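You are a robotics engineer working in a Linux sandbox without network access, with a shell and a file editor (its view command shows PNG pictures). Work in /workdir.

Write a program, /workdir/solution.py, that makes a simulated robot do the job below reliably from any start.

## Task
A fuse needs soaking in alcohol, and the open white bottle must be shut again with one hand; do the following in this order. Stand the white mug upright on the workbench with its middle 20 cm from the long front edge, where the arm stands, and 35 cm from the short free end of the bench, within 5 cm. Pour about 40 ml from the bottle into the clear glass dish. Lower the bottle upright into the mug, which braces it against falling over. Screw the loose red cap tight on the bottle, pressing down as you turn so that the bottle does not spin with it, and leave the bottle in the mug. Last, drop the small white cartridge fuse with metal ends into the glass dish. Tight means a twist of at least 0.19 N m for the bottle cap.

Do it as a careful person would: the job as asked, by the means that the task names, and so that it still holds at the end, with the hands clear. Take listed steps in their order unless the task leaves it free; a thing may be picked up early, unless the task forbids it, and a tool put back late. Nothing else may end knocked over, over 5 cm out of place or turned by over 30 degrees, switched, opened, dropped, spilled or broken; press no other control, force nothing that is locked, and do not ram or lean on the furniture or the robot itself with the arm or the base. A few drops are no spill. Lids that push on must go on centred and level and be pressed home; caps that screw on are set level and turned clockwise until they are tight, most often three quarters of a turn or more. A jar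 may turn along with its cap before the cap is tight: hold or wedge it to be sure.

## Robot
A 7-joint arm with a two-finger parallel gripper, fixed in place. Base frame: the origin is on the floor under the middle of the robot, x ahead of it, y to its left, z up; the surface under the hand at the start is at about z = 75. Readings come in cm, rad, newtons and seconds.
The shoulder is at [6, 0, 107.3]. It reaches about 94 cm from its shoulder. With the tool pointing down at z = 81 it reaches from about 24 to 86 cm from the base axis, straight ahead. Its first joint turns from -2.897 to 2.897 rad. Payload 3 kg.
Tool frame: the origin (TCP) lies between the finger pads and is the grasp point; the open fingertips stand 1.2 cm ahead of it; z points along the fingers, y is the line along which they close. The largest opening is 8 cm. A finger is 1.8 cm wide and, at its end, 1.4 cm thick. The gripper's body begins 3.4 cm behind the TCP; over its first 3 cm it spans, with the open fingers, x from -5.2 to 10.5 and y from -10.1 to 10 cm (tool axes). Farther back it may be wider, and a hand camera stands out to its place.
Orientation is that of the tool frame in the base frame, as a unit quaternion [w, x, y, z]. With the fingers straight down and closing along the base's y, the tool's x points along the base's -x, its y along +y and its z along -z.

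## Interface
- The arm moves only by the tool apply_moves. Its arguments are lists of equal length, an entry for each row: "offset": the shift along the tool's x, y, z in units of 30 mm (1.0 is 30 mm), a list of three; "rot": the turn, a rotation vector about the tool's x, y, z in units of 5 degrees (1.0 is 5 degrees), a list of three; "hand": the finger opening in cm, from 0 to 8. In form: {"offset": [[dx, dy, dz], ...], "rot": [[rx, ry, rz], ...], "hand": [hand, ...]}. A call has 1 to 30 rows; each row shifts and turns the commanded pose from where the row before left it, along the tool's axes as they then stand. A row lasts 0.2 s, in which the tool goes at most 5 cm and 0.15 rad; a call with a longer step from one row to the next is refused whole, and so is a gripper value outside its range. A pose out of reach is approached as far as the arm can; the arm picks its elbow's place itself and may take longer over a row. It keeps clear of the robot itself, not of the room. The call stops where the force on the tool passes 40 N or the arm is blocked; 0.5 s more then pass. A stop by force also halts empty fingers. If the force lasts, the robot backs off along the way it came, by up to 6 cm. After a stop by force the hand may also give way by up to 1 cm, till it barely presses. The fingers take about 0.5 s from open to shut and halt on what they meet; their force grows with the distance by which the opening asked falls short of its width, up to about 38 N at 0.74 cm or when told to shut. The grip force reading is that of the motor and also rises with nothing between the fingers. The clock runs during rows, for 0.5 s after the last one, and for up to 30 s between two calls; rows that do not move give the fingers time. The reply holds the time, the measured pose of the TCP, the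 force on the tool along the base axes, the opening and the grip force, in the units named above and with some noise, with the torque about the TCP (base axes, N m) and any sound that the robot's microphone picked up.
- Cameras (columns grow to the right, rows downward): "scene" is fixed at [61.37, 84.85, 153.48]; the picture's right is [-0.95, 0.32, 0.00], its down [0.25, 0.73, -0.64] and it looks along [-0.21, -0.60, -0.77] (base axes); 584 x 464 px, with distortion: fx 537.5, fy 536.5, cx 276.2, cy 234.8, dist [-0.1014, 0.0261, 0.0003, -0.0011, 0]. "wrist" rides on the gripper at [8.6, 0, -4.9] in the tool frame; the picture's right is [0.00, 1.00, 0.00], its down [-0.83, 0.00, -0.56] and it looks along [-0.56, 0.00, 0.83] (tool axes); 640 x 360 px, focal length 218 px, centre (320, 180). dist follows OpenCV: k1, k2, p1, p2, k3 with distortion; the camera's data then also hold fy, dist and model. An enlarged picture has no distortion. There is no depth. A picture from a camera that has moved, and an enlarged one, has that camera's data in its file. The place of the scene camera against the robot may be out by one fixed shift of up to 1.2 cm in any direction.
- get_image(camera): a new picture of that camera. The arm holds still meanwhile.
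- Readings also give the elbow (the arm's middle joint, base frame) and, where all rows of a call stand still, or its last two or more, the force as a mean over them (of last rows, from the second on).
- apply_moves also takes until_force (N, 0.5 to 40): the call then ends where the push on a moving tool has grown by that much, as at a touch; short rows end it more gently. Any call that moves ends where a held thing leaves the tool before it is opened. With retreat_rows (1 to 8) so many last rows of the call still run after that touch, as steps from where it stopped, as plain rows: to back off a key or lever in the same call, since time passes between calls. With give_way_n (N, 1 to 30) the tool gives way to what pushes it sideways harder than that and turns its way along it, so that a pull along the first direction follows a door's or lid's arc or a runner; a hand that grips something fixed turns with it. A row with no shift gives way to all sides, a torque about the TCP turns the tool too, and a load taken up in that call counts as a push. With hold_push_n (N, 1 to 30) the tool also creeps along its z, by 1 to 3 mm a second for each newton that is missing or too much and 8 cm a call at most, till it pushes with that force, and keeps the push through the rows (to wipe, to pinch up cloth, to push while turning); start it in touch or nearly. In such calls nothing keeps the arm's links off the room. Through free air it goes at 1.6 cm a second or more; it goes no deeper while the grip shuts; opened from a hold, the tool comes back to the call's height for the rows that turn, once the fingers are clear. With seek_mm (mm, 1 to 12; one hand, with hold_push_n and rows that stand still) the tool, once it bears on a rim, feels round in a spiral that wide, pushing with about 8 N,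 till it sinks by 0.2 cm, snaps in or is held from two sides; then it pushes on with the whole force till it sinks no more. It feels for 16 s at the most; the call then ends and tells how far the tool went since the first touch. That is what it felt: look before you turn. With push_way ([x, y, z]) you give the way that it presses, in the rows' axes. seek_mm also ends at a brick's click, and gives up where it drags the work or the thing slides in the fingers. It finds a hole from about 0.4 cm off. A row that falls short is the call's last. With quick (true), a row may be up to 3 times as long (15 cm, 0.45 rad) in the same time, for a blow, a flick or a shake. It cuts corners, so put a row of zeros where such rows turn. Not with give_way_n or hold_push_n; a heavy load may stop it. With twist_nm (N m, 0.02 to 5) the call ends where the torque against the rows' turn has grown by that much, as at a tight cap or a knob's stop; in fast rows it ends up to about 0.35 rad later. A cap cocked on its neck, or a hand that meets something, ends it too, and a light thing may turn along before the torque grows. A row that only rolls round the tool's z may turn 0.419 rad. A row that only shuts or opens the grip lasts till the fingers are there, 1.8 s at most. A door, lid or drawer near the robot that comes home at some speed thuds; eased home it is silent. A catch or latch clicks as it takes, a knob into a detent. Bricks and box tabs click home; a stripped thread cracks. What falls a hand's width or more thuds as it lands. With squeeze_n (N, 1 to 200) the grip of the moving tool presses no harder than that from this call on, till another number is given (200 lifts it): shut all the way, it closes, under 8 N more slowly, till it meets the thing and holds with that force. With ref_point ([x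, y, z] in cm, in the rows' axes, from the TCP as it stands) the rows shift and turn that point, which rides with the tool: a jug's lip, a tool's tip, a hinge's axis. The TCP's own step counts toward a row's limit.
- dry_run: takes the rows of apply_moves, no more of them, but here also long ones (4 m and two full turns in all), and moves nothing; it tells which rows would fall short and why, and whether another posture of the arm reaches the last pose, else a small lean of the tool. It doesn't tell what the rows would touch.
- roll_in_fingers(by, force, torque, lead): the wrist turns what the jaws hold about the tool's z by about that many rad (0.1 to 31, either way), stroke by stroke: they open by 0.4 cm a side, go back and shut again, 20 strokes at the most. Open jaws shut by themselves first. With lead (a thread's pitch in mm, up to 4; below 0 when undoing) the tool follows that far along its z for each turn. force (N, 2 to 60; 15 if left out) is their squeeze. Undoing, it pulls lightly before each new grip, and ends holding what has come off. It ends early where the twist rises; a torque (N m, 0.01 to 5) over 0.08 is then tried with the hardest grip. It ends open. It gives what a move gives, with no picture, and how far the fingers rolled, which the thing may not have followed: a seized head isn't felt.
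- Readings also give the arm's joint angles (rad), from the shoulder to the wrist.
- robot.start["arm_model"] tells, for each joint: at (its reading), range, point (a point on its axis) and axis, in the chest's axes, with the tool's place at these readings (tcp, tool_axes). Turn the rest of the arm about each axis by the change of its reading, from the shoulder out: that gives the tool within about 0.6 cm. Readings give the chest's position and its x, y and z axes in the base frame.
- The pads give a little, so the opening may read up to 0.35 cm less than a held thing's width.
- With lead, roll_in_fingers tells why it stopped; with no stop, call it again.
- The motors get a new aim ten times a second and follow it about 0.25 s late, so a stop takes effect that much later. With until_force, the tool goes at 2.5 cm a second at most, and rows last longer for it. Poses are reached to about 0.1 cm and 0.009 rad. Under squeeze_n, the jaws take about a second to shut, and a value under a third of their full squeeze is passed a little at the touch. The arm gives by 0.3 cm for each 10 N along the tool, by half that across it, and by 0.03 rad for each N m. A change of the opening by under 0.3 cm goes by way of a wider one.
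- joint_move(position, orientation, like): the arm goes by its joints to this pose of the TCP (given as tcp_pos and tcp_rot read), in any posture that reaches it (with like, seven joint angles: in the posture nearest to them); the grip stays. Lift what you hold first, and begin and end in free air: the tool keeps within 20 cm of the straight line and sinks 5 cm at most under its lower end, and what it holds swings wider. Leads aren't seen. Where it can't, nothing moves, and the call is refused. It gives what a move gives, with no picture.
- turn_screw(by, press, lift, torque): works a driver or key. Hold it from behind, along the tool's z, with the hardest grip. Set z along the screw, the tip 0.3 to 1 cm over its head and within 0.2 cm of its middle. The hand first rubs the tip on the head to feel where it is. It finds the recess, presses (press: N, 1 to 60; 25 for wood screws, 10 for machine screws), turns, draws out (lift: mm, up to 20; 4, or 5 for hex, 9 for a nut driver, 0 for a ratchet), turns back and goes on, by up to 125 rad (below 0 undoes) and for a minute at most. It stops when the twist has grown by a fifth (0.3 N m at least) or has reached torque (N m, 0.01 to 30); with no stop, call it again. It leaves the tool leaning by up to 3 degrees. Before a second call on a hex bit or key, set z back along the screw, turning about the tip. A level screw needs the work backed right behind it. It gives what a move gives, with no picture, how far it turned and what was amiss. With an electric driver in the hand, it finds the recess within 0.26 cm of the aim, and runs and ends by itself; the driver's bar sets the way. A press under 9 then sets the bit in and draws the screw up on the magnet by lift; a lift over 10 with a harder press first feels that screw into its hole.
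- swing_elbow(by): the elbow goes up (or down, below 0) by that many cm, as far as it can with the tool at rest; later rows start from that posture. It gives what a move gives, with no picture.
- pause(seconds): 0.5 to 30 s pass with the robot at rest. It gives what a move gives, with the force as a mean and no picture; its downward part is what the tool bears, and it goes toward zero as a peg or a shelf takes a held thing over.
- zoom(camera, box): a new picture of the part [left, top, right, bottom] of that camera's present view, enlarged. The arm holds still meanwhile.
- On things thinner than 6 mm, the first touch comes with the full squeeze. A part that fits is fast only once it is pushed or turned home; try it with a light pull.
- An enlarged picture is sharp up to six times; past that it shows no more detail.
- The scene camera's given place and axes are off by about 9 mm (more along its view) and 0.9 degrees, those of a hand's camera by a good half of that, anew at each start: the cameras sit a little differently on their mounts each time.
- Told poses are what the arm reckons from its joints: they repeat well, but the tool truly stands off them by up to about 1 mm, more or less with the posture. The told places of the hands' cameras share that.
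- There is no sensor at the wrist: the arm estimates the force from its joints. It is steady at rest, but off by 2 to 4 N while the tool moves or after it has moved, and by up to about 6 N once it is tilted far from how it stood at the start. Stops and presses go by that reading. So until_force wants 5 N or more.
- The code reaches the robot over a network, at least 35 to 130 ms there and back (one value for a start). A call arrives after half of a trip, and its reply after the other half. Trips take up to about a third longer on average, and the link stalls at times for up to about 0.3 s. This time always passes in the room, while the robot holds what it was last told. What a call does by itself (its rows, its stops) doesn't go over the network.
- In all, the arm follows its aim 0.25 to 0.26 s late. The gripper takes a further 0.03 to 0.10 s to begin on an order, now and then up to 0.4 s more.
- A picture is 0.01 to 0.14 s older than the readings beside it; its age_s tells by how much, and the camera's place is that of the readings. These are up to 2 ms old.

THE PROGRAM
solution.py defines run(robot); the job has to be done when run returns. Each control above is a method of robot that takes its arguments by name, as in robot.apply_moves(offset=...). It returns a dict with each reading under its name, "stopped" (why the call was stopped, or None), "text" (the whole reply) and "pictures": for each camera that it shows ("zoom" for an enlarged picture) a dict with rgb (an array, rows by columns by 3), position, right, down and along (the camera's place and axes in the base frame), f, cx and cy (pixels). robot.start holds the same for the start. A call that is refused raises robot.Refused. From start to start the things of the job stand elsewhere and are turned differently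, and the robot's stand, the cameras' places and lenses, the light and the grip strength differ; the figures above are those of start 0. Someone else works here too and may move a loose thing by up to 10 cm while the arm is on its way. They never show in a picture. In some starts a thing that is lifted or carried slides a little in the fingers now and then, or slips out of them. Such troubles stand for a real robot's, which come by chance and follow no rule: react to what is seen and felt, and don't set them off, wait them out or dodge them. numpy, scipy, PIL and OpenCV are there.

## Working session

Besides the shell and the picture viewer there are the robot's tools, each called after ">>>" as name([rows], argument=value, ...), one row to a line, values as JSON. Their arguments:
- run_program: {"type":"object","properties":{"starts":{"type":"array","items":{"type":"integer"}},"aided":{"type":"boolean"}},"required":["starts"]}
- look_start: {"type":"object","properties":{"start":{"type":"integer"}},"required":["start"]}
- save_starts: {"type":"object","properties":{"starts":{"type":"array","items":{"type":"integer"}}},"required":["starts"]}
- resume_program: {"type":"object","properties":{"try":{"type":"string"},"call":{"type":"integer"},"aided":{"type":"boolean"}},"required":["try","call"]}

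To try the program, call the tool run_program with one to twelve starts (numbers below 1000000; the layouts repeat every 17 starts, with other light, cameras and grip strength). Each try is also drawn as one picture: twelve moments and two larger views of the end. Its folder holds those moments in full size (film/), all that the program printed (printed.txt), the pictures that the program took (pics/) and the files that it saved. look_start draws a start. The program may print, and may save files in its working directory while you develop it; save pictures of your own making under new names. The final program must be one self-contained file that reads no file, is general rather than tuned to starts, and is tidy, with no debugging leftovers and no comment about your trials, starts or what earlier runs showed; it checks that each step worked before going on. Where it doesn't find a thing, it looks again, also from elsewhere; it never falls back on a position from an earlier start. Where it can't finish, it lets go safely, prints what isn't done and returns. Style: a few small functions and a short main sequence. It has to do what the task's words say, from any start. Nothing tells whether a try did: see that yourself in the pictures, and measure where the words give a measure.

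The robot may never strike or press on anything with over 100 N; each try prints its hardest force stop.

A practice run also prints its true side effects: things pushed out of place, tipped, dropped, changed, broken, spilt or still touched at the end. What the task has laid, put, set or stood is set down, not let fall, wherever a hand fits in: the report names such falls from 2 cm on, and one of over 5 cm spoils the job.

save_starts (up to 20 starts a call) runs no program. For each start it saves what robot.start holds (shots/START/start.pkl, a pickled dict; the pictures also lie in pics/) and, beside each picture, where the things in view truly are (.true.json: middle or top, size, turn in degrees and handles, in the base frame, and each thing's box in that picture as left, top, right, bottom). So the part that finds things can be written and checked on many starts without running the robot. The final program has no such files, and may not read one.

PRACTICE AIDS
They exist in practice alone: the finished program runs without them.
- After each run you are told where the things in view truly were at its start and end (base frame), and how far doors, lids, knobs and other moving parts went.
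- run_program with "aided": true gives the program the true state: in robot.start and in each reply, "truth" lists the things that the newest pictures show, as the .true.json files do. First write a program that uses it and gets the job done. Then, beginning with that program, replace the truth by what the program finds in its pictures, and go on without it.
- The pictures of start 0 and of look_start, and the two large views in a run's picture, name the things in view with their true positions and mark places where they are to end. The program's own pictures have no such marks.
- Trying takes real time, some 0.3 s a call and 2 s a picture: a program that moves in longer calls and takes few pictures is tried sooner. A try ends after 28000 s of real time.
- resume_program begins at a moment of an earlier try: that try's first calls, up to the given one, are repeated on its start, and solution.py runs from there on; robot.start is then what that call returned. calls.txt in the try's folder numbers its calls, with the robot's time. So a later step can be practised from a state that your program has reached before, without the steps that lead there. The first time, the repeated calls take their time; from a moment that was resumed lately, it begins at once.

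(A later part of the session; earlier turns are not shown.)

View /workdir/pics/sheet_scene0.png

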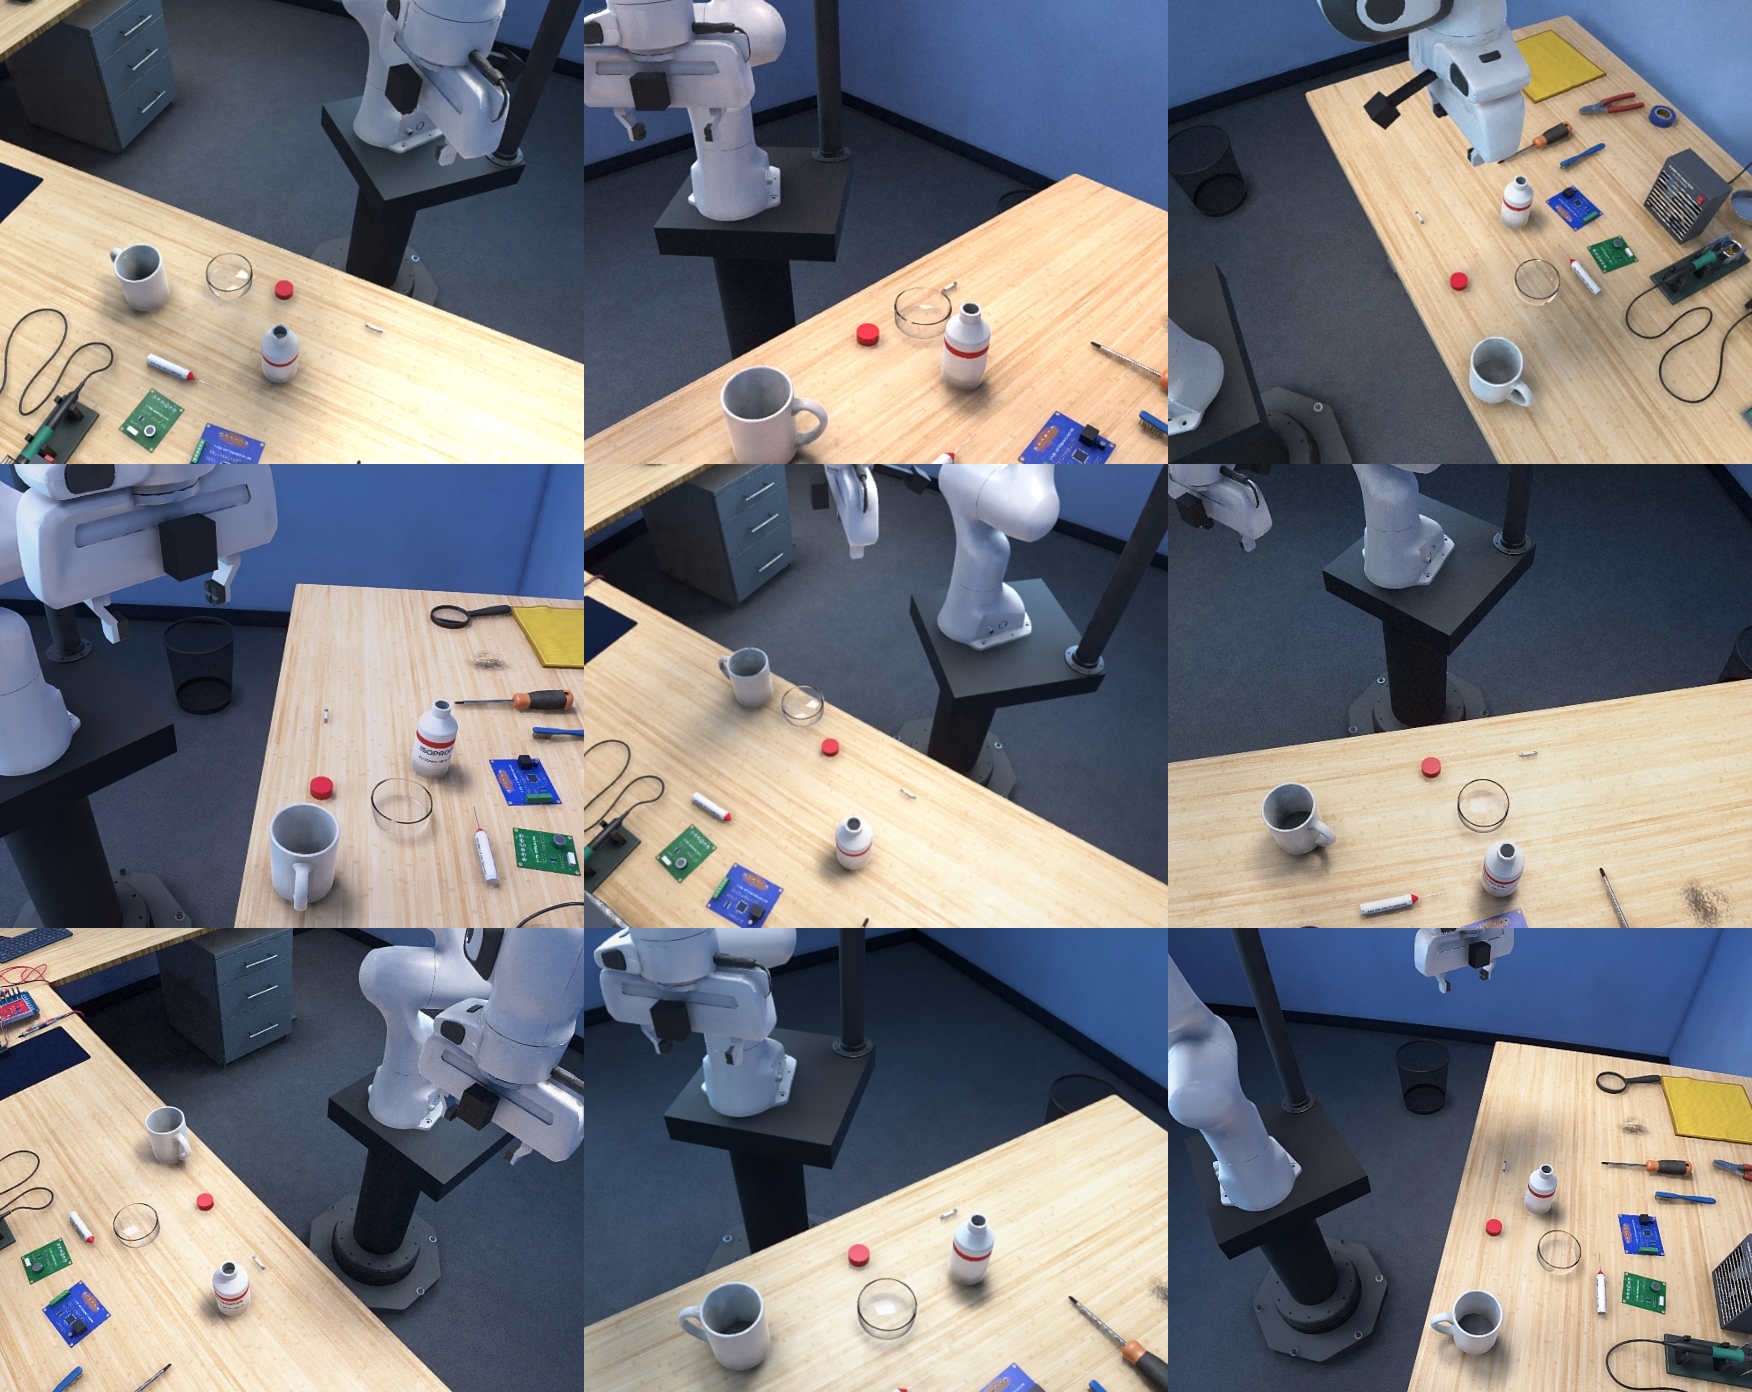

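View /workdir/pics/sheet_scene1.png

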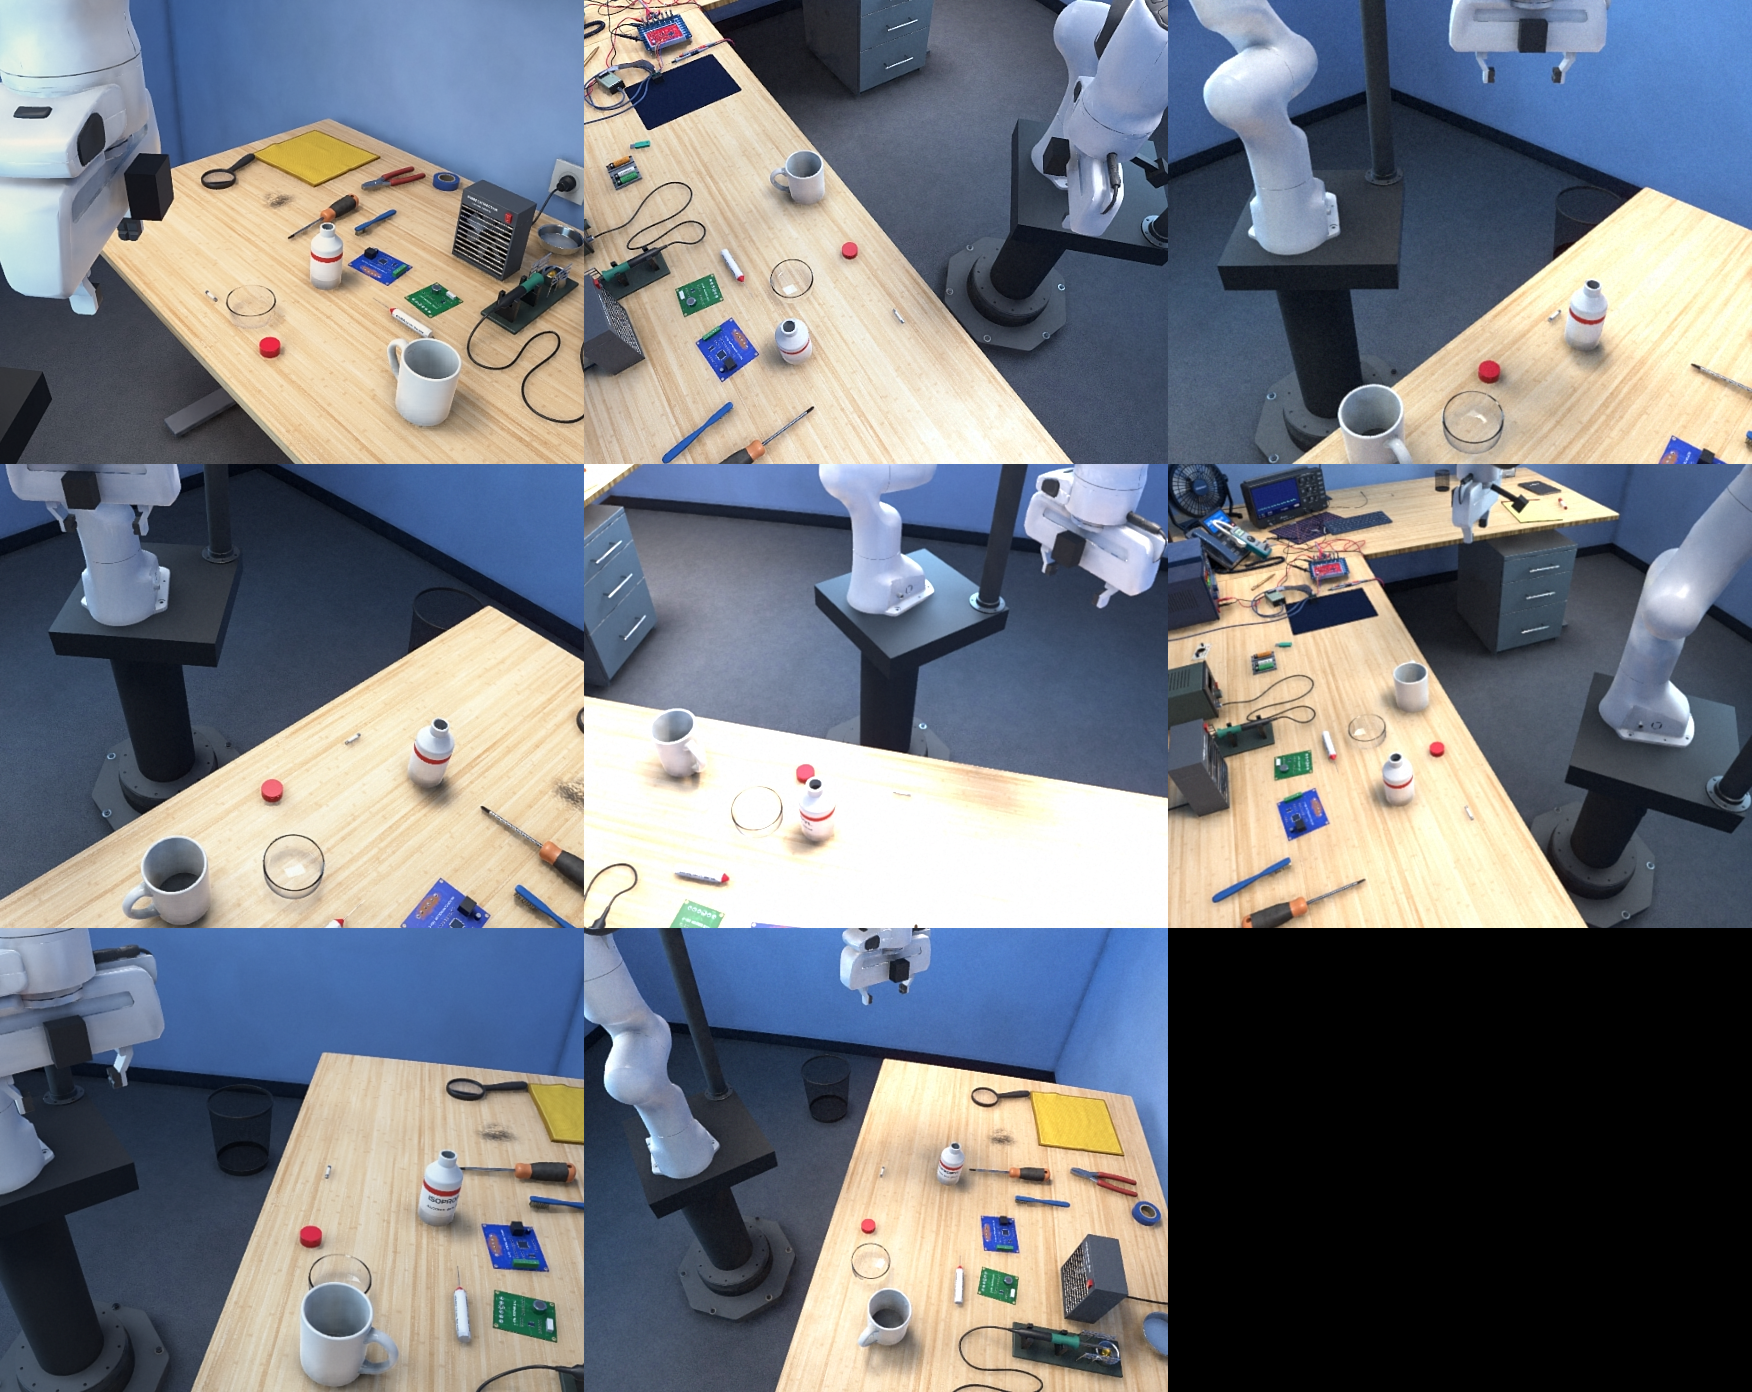

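View /workdir/pics/sheet_wrist0.png

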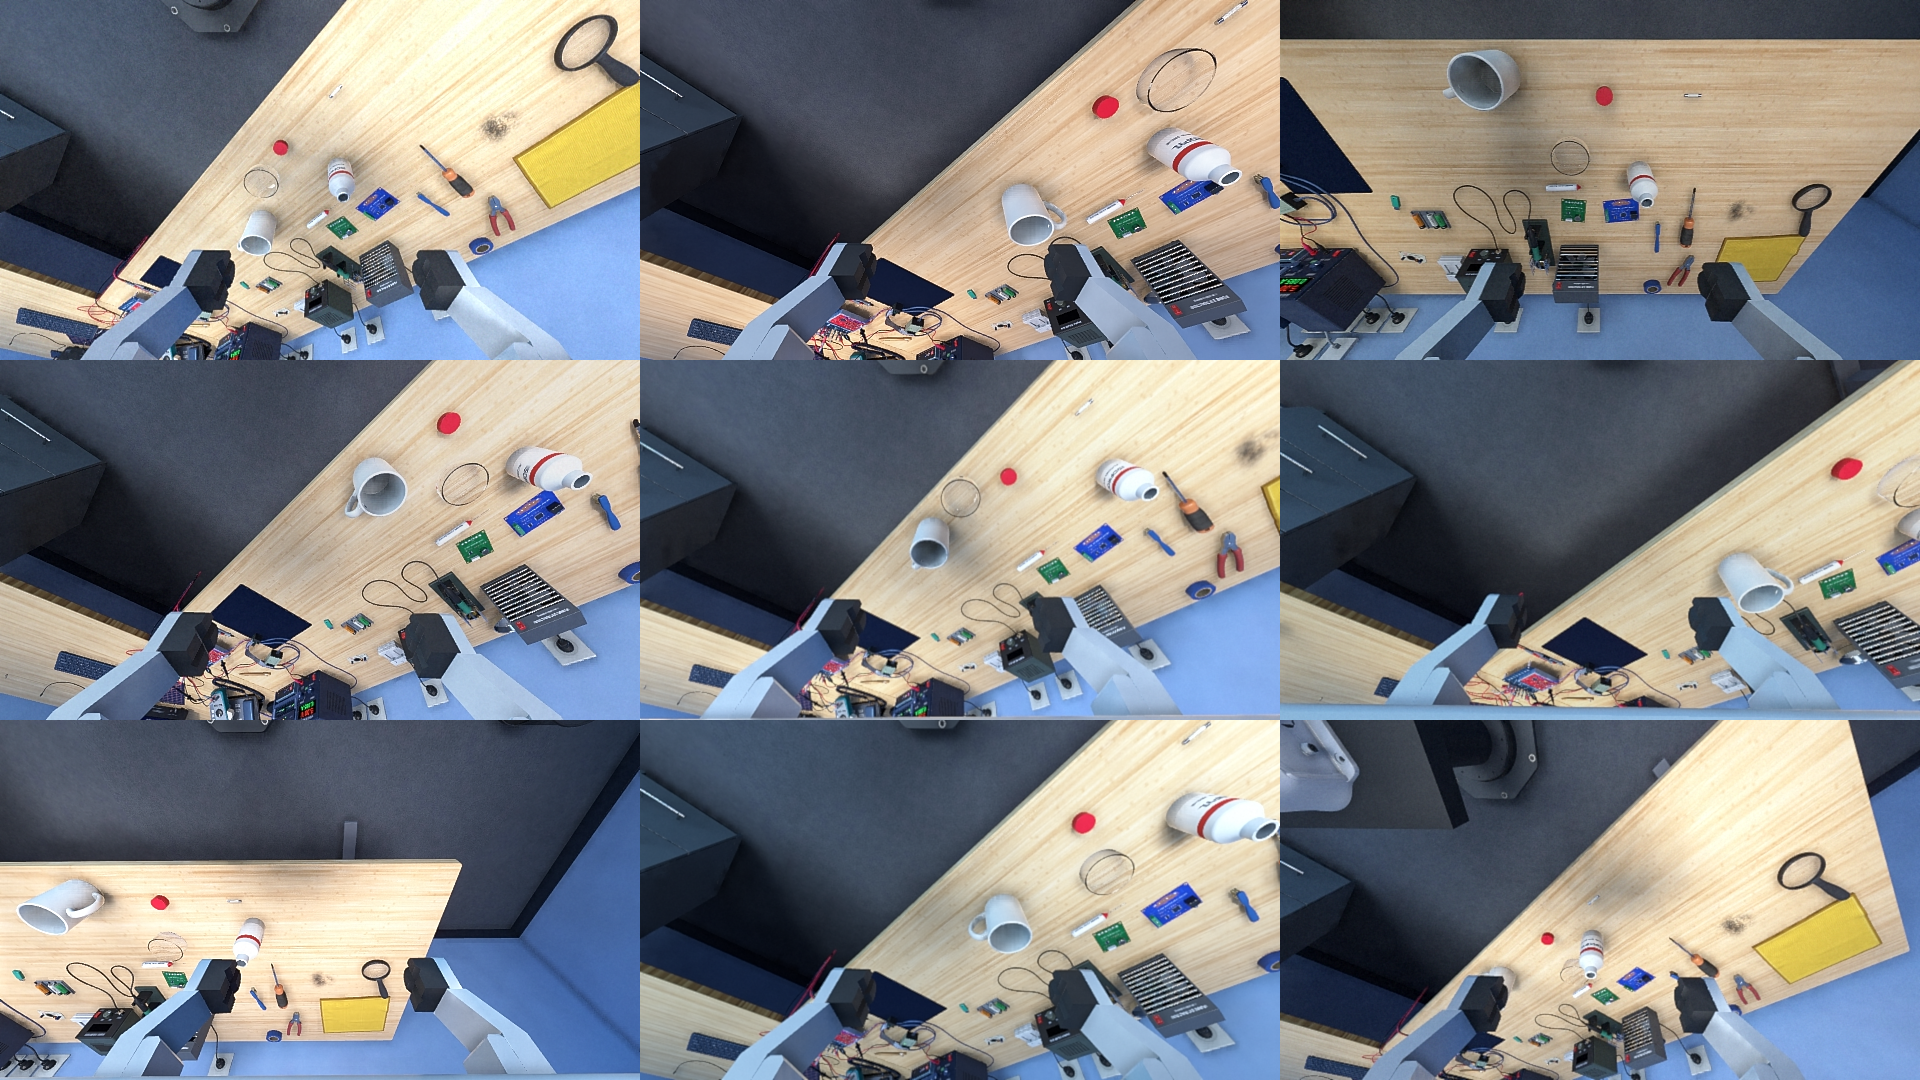

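```bash
cd /workdir; cat shots/5/pics/000_scene.true.json; echo; mkdir -p dev; cat > dev/base.py <<'E'
import numpy as np, cv2, pickle
from scipy.spatial.transform import Rotation as Rot
UP=np.array([0,0,1.])
def rot_of(q): return Rot.from_quat([q[1],q[2],q[3],q[0]]).as_matrix()
def quat_of(R):
    q=Rot.from_matrix(R).as_quat(); return [q[3],q[0],q[1],q[2]]
def down(yaw,lean=0.):
    return (Rot.from_euler('z',yaw)*Rot.from_euler('y',np.pi+lean)).as_matrix()
class Arm:
    def __init__(s,robot):
        s.r=robot; s.hand=8.; s.take(robot.start)
    def take(s,rep):
        s.last=rep
        if 'tcp_pos' in rep:
            s.p=np.array(rep['tcp_pos'],float); s.R=rot_of(rep['tcp_rot'])
        return rep
    def rows(s,poses):
        p,R=s.p,s.R; off=[];rot=[]
        for q,Q in poses:
            off.append((R.T@(q-p)/3).tolist()); rot.append((Rot.from_matrix(R.T@Q).as_rotvec()/np.radians(5)).tolist()); p,R=q,Q
        return off,rot
    def line(s,p,R=None,step=3.,turn=.12):
        R=s.R if R is None else R; p=np.array(p,float)
        w=Rot.from_matrix(s.R.T@R).as_rotvec()
        n=int(max(np.linalg.norm(p-s.p)/step,np.linalg.norm(w)/turn))+1
        return [(s.p+(p-s.p)*k/n,s.R@Rot.from_rotvec(w*k/n).as_matrix()) for k in range(1,n+1)]
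    def follow(s,poses,hand=None,**kw):
        if hand is not None: s.hand=hand
        for i in range(0,len(poses),30):
            off,rot=s.rows(poses[i:i+30])
            rep=s.take(s.r.apply_moves(offset=off,rot=rot,hand=[s.hand]*len(off),**kw))
            if rep['stopped']: print('STOP',rep['stopped']); break
        return rep
    def go(s,p,R=None,step=3.,turn=.12,**kw):
        return s.follow(s.line(p,R,step,turn),**kw)
    def grip(s,hand,n=1,**kw):
        s.hand=hand
        return s.take(s.r.apply_moves(offset=[[0,0,0]]*n,rot=[[0,0,0]]*n,hand=[hand]*n,**kw))
def project(pic,P):
    d=np.asarray(P,float)-pic['position']
    z=d@pic['along']; x=d@pic['right']/z; y=d@pic['down']/z
    if 'dist' in pic:
        k1,k2,p1,p2,k3=pic['dist']; r=x*x+y*y; g=1+k1*r+k2*r*r+k3*r**3
        x,y=x*g+2*p1*x*y+p2*(r+2*x*x),y*g+p1*(r+2*y*y)+2*p2*x*y
    return np.stack([pic['cx']+pic['f']*x,pic['cy']+pic.get('fy',pic['f'])*y],-1)
def truth(rep):
    return {t['name']:t for t in rep.get('truth',[])}
def zoom_at(a,pic,cam,P,half):
    u,v=project(pic,P); h,w=pic['rgb'].shape[:2]; hv=half*h/w
    u=np.clip(u,half,w-half); v=np.clip(v,hv,h-hv)
    return a.r.zoom(camera=cam,box=[float(u-half),float(v-hv),float(u+half),float(v+hv)])
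E
cat dev/base.py > solution.py; cat >> solution.py <<'E'
def run(robot):
    a=Arm(robot); print(robot.start['truth'])
    T=truth(robot.start)
    b=np.array(T['alcohol bottle']['centre'])
    rep=robot.get_image(camera='scene'); print(rep.keys(), rep['text']); sc=rep['pictures']['scene']
    z=zoom_at(a,sc,'scene',b,60); print(z['text'],{k:(v.shape if k=='rgb' else v) for k,v in z['pictures']['zoom'].items()})
    for name,zz in (('alcohol bottle',86.8),('glass dish',78.2),('mug',84.5),('bottle cap',76.5),('cartridge fuse',75.3)):
        c=np.array(T[name]['centre']); c[2]=zz
        yaw=np.arctan2(c[1],c[0]); R=down(yaw,np.radians(20))
        cam=np.array([c[0],c[1],max(zz+17,100)]); p=cam-R@np.array([8.6,0,-4.9])
        rep=a.go(p,R); print(name,rep['text'],list(rep['pictures']),'err',a.p-p)
        pic=robot.get_image(camera='wrist')['pictures']['wrist']
        z=zoom_at(a,pic,'wrist',c,110 if zz in(78.2,84.5) else 60)
    print(z['text'],{k:(v.shape if k=='rgb' else v) for k,v in z['pictures']['zoom'].items()})
    off,rot=a.rows([(a.p+[0,0,10],a.R),(a.p+[60,30,10],a.R)])
    print(robot.dry_run(offset=off,rot=rot,hand=[8,8]))
    print(robot.pause(seconds=1))
E
```

```text
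{"time_s": 0.0, "things": [{"name": "mug", "centre": [64.9, 28.3, 79.7], "size": [11.6, 7.8, 9.5], "yaw": 97.0, "tilt": 0, "foot_top_z": [75.0, 84.5], "handles": [[64.3, 33.6, 80.5]], "box": [93, 318, 169, 391]}, {"name": "workbench top", "top": [80.6, 45.3, 75.0], "size": [80.0, 172.0], "yaw": -135.0}, {"name": "alcohol bottle", "centre": [53.4, 56.4, 80.9], "size": [5.6, 5.6, 11.8], "yaw": -28.0, "tilt": 0, "foot_top_z": [75.0, 86.8], "box": [313, 377, 357, 433]}, {"name": "glass dish", "centre": [45.3, 48.0, 76.6], "size": [8.4, 8.2, 3.2], "yaw": -115.0, "tilt": 0, "foot_top_z": [75.0, 78.2], "box": [289, 315, 343, 369]}, {"name": "cartridge fuse", "centre": [31.8, 48.8, 75.3], "size": [0.6, 0.6, 3.2], "yaw": -135.0, "tilt": 90, "foot_top_z": [75.0, 75.6], "box": [351, 287, 370, 293]}]}
```

>>> run_program(starts=[0], aided=true)

```text
start 0: the program ran to its end; ended at 14 s after 19 calls; force stops 0; side effects: none; picture: runs/003_start0/film.png
truly, at the start (base frame, cm): mug middle [68.0, 27.9, 79.7], turned -56.0 degrees; workbench top top [80.6, 45.3, 75.0], turned -135.0 degrees; alcohol bottle middle [49.4, 50.3, 80.9], turned -127.0 degrees; glass dish middle [52.3, 31.5, 76.6], turned -153.0 degrees; cartridge fuse middle [31.8, 48.8, 75.3], turned -135.0 degrees; bottle cap middle [43.8, 36.8, 75.7], turned -135.0 degrees
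truly, at the end (base frame, cm): mug middle [68.0, 27.9, 79.7], turned -56.0 degrees; workbench top top [80.6, 45.3, 75.0], turned -135.0 degrees; alcohol bottle middle [49.4, 50.3, 80.9], turned -127.0 degrees; glass dish middle [52.3, 31.5, 76.6], turned -153.0 degrees; cartridge fuse middle [31.8, 48.8, 75.3], turned -135.0 degrees; bottle cap middle [43.8, 36.8, 75.7], turned -135.0 degrees; cross screwdriver middle [49.9, 76.0, 76.5], turned -130.0 degrees; controller board middle [61.5, 61.5, 75.8], turned -38.0 degrees; solder wire dispenser middle [64.6, 46.5, 75.8], turned 47.0 degrees; antistatic brush middle [60.9, 76.5, 75.6], turned -127.0 degrees; sensor board middle [70.7, 52.3, 75.6], turned -51.0 degrees; magnifying glass middle [26.2, 96.9, 75.9], turned -115.0 degrees
truly, parts that move: fume extractor switch turns from -12 (shut) to 12 (open) degrees: -12 at the start, -12 to -12 on the way, -12 at the end; extractor rotor turns from 0 (shut) to 360 (open) degrees: 0 at the start, 0 to 0 on the way, 0 at the end
0.47, 0.866, -0.08]\nforce: [0.1, 1.4, -1.7]\nmean force: [0.0, 1.35, -1.78]\nwrist_torque: [-0.14, 0.06, 0.11]\nfinger_gap: 8.0\ngrasp_force: 0.1\njoint angles: [0.929, 0.572, 0.168, 1.597, -0.056, 1.326, 0.115]\nelbow: [19.2, 20.0, 129.51]\nchest position: [0.02, -0.0, 107.29]\nchest axes: [[1.0, 0.0, 0.0], [0.0, 1.0, 0.0], [0.0, 0.0, 1.0]]', 't': 14.1, 'tcp_pos': [35.3, 54.24, 92.52], 'tcp_rot': [-0.153, -0.47, 0.866, -0.08], 'force': [0.1, 1.4, -1.7], 'mean force': [0.0, 1.35, -1.78], 'wrist_torque': [-0.14, 0.06, 0.11], 'finger_gap': 8.0, 'grasp_force': 0.1, 'joint angles': [0.929, 0.572, 0.168, 1.597, -0.056, 1.326, 0.115], 'elbow': [19.2, 20.0, 129.51], 'chest position': [0.02, -0.0, 107.29], 'chest axes': [[1.0, 0.0, 0.0], [0.0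, 1.0, 0.0], [0.0, 0.0, 1.0]], 'truth': [{'name': 'mug', 'centre': [68.0, 27.9, 79.7], 'size': [11.6, 7.8, 9.5], 'yaw': -56.0, 'tilt': 0, 'foot_top_z': [75.0, 84.5], 'handles': [[71.0, 23.4, 80.5]]}, {'name': 'workbench top', 'top': [80.6, 45.3, 75.0], 'size': [80.0, 172.0], 'yaw': -135.0}, {'name': 'alcohol bottle', 'centre': [49.4, 50.3, 80.9], 'size': [5.6, 5.6, 11.8], 'yaw': -127.0, 'tilt': 0, 'foot_top_z': [75.0, 86.8]}, {'name': 'glass dish', 'centre': [52.3, 31.5, 76.6], 'size': [8.4, 8.2, 3.2], 'yaw': -153.0, 'tilt': 0, 'foot_top_z': [75.0, 78.2]}, {'name': 'cartridge fuse', 'centre': [31.8, 48.8, 75.3], 'size': [0.6, 0.6, 3.2], 'yaw': -135.0, 'tilt': 90, 'foot_top_z': [75.0, 75.6]}, {'name': 'bottle cap', 'centre': [43.8, 36.8, 75.7], 'size': [3.3, 3.3, 1.5], 'yaw': -135.0, 'tilt': 0, 'foot_top_z': [75.0, 76.5]}, {'name': 'cross screwdriver', 'centre': [49.9, 76.0, 76.5], 'size': [20.4, 3.4, 3.1], 'yaw': -130.0, 'tilt': 0, 'foot_top_z': [75.0, 78.1], 'handles': [[53.5, 80.3, 76.5]]}, {'name': 'controller board', 'centre': [61.5, 61.5, 75.8], 'size': [9.4, 8.0, 1.7], 'yaw': -38.0, 'tilt': 0, 'foot_top_z': [75.0, 76.7]}, {'name': 'solder wire dispenser', 'centre': [64.6, 46.5, 75.8], 'size': [1.6, 1.6, 12.5], 'yaw': 47.0, 'tilt': 90, 'foot_top_z': [74.7, 76.9]}, {'name': 'antistatic brush', 'centre': [60.9, 76.5, 75.6], 'size': [14.2, 1.5, 2.0], 'yaw': -127.0, 'tilt': 7, 'foot_top_z': [73.8, 77.3]}, {'name': 'sensor board', 'centre': [70.7, 52.3, 75.6], 'size': [6.6, 8.0, 1.3], 'yaw': -51.0, 'tilt': 0, 'foot_top_z': [75.0, 76.3]}, {'name': 'magnifying glass', 'centre': [26.2, 96.9, 75.9], 'size': [19.0, 8.3, 1.8], 'yaw': -115.0, 'tilt': 0, 'foot_top_z': [75.0, 76.8], 'handles': [[28.2, 101.2, 75.9]]}], 'pictures': {}}
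```

```bash
cd /workdir; ls runs/003_start0 runs/003_start0/pics; cut -c1-700 runs/003_start0/printed.txt | grep -v "^chest\|^elbow" | head -90; cat runs/003_start0/calls.txt | cut -c1-150
```

```text
runs/003_start0:
calls.txt
film
film.png
pics
printed.txt
solution.py

runs/003_start0/pics:
000_scene.json
000_scene.png
000_wrist.json
000_wrist.png
001_scene.json
001_scene.png
002_zoom.json
002_zoom.png
004_wrist.json
004_wrist.png
005_zoom.json
005_zoom.png
008_wrist.json
008_wrist.png
009_zoom.json
009_zoom.png
011_wrist.json
011_wrist.png
012_zoom.json
012_zoom.png
014_wrist.json
014_wrist.png
015_zoom.json
015_zoom.png
018_wrist.json
018_wrist.png
019_zoom.json
019_zoom.png
[{'name': 'mug', 'centre': [68.0, 27.9, 79.7], 'size': [11.6, 7.8, 9.5], 'yaw': -56.0, 'tilt': 0, 'foot_top_z': [75.0, 84.5], 'handles': [[71.0, 23.4, 80.5]]}, {'name': 'workbench top', 'top': [80.6, 45.3, 75.0], 'size': [80.0, 172.0], 'yaw': -135.0}, {'name': 'alcohol bottle', 'centre': [49.4, 50.3, 80.9], 'size': [5.6, 5.6, 11.8], 'yaw': -127.0, 'tilt': 0, 'foot_top_z': [75.0, 86.8]}, {'name': 'glass dish', 'centre': [52.3, 31.5, 76.6], 'size': [8.4, 8.2, 3.2], 'yaw': -153.0, 'tilt': 0, 'foot_top_z': [75.0, 78.2]}, {'name': 'cartridge fuse', 'centre': [31.8, 48.8, 75.3], 'size': [0.6, 0.6, 3.2], 'yaw': -135.0, 'tilt': 90, 'foot_top_z': [75.0, 75.6]}, {'name': 'bottle cap', 'centre': [43.8,
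dict_keys(['stopped', 'text', 'taken', 'truth', 'pictures']) taken
4.75 times; it has an f, cx and cy of its own {'position': array([ 61.37,  84.85, 153.48]), 'right': array([-0.9461,  0.3239,  0.    ]), 'down': array([ 0.2502,  0.7307, -0.6352]), 'along': array([-0.2057, -0.6009, -0.7724]), 'f': 2551.7, 'cx': 287.2, 'cy': -346.0, 'age_s': 0.014, 'rgb': (462, 584, 3)}
alcohol bottle t: 3.2
tcp_pos: [53.41, 54.66, 96.63]
tcp_rot: [-0.156, -0.373, 0.912, -0.065]
force: [-1.5, 0.9, 0.2]
wrist_torque: [0.0, -0.15, 0.16]
finger_gap: 8.0
grasp_force: 0.0
joint angles: [0.848, 1.133, 0.005, 0.499, 0.019, 1.848, 0.075]
out of reach, approached as far as the arm can: row 11 (row 11: the arm is stretched; short by 0.7 cm and 0.017 rad)
joints allow a turn about the tool's z of: [2.094, -3.84]
glass dish t: 5.4
tcp_pos: [57.65, 34.85, 92.51]
tcp_rot: [-0.167, -0.264, 0.949, -0.046]
force: [-0.2, 2.2, 0.0]
wrist_torque: [-0.15, -0.08, 0.13]
finger_gap: 8.0
grasp_force: 0.0
joint angles: [0.658, 0.59, -0.086, 1.559, 0.063, 1.342, 0.01]
joints allow a turn about the tool's z of: [2.269, -4.189]
mug t: 7.5
tcp_pos: [71.67, 30.81, 93.79]
tcp_rot: [-0.168, -0.201, 0.964, -0.036]
force: [-0.6, 2.0, -1.7]
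wrist_torque: [-0.3, 0.11, 0.1]
finger_gap: 8.0
grasp_force: 0.1
joint angles: [0.463, 1.258, -0.129, 0.347, 0.124, 1.885, 0.009]
out of reach, approached as far as the arm can: row 6 (row 6: the arm is stretched; short by 2.4 cm and 0.017 rad)
joints allow a turn about the tool's z of: [2.094, -3.665]
bottle cap t: 10.4
tcp_pos: [48.66, 40.93, 92.52]
tcp_rot: [-0.164, -0.337, 0.925, -0.06]
force: [-0.2, 1.8, -1.0]
wrist_torque: [-0.19, -0.01, 0.08]
finger_gap: 8.0
grasp_force: 0.0
joint angles: [0.733, 0.494, 0.03, 1.716, 0.007, 1.283, 0.061]
joints allow a turn about the tool's z of: [2.094, -4.189]
cartridge fuse t: 12.4
tcp_pos: [35.3, 54.23, 92.54]
tcp_rot: [-0.153, -0.47, 0.866, -0.081]
force: [0.2, 1.3, -1.2]
wrist_torque: [-0.1, 0.02, 0.09]
finger_gap: 8.0
grasp_force: 0.0
joint angles: [0.93, 0.572, 0.166, 1.595, -0.058, 1.328, 0.115]
joints allow a turn about the tool's z of: [2.094, -4.189]
5.33 times; it has an f, cx and cy of its own {'position': array([ 31.8 ,  48.86, 100.06]), 'right': array([-0.8381,  0.5455,  0.0042]), 'down': array([0.5298, 0.8118, 0.2455]), 'along': array([ 0.1305,  0.208 , -0.9693]), 'f': 1163.7, 'cx': 325.9, 'cy': 478.4, 'age_s': 0.041, 'rgb': (360, 640, 3)}
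{'stopped': None, 'text': 'would fall short: row 2 (row 2: the arm is stretched; short by 56.2 cm and 0.0 rad; no clear posture reaches the last pose from here)', 'would fall short': 'row 2 (row 2: the arm is stretched; short by 56.2 cm and 0.0 rad; no clear posture reaches the last pose from here)', 'truth': [{'name': 'mug', 'centre': [68.0, 27.9, 79.7], 'size': [11.6, 7.8, 9.5], 'yaw': -56.0, 'tilt': 0, 'foot_top_z': [75.0, 84.5], 'handles': [[71.0, 23.4, 80.5]]}, {'name': 'workbench top', 'top': [80.6, 45.3, 75.0], 'size': [80.0, 172.0], 'yaw': -135.0}, {'name': 'alcohol bottle', 'centre': [49.4, 50.3, 80.9], 'size': [5.6, 5.6, 11.8], 'yaw': -127.0, 'tilt': 0, 'foot_top_z': [75.0, 86.8]},
{'stopped': None, 'text': 't: 14.1\ntcp_pos: [35.3, 54.24, 92.52]\ntcp_rot: [-0.153, -0.47, 0.866, -0.08]\nforce: [0.1, 1.4, -1.7]\nmean force: [0.0, 1.35, -1.78]\nwrist_torque: [-0.14, 0.06, 0.11]\nfinger_gap: 8.0\ngrasp_force: 0.1\njoint angles: [0.929, 0.572, 0.168, 1.597, -0.056, 1.326, 0.115]\nelbow: [19.2, 20.0, 129.51]\nchest position: [0.02, -0.0, 107.29]\nchest axes: [[1.0, 0.0, 0.0], [0.0, 1.0, 0.0], [0.0, 0.0, 1.0]]', 't': 14.1, 'tcp_pos': [35.3, 54.24, 92.52], 'tcp_rot': [-0.153, -0.47, 0.866, -0.08], 'force': [0.1, 1.4, -1.7], 'mean force': [0.0, 1.35, -1.78], 'wrist_torque': [-0.14, 0.06, 0.11], 'finger_gap': 8.0, 'grasp_force': 0.1, 'joint angles': [0.929, 0.572, 0.168, 1.597,
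1 0.1 s get_image
2 0.1 s zoom
3 3.2 s apply_moves
4 3.2 s get_image
5 3.3 s zoom
6 5.4 s apply_moves
7 5.5 s get_image
8 5.5 s zoom
9 7.5 s apply_moves
10 7.6 s get_image
11 7.7 s zoom
12 10.4 s apply_moves
13 10.4 s get_image
14 10.5 s zoom
15 12.4 s apply_moves
16 12.5 s get_image
17 12.5 s zoom
18 12.6 s dry_run
19 14.1 s pause
```

```bash
cd /workdir; cat > dev/mont.py <<'E'
import sys, numpy as np
from PIL import Image, ImageDraw
def mont(files,out,cols=3,w=640,h=360):
    rows=(len(files)+cols-1)//cols
    M=Image.new('RGB',(cols*w,rows*h))
    for i,f in enumerate(files):
        im=Image.open(f).convert('RGB') if isinstance(f,str) else Image.fromarray(f)
        s=min(w/im.width,h/im.height); im=im.resize((int(im.width*s),int(im.height*s)),Image.LANCZOS)
        if isinstance(f,str): ImageDraw.Draw(im).text((3,3),f.split('/')[-1],fill=(255,0,255))
        M.paste(im,((i%cols)*w,(i//cols)*h))
    M.save(out)
if __name__=='__main__':
    mont(sys.argv[4:],sys.argv[1],int(sys.argv[2]),int(sys.argv[3]),int(sys.argv[3])*9//16)
E
python3 dev/mont.py pics/m.png 3 640 runs/003_start0/pics/*zoom.png
```

```text
(no output)
```

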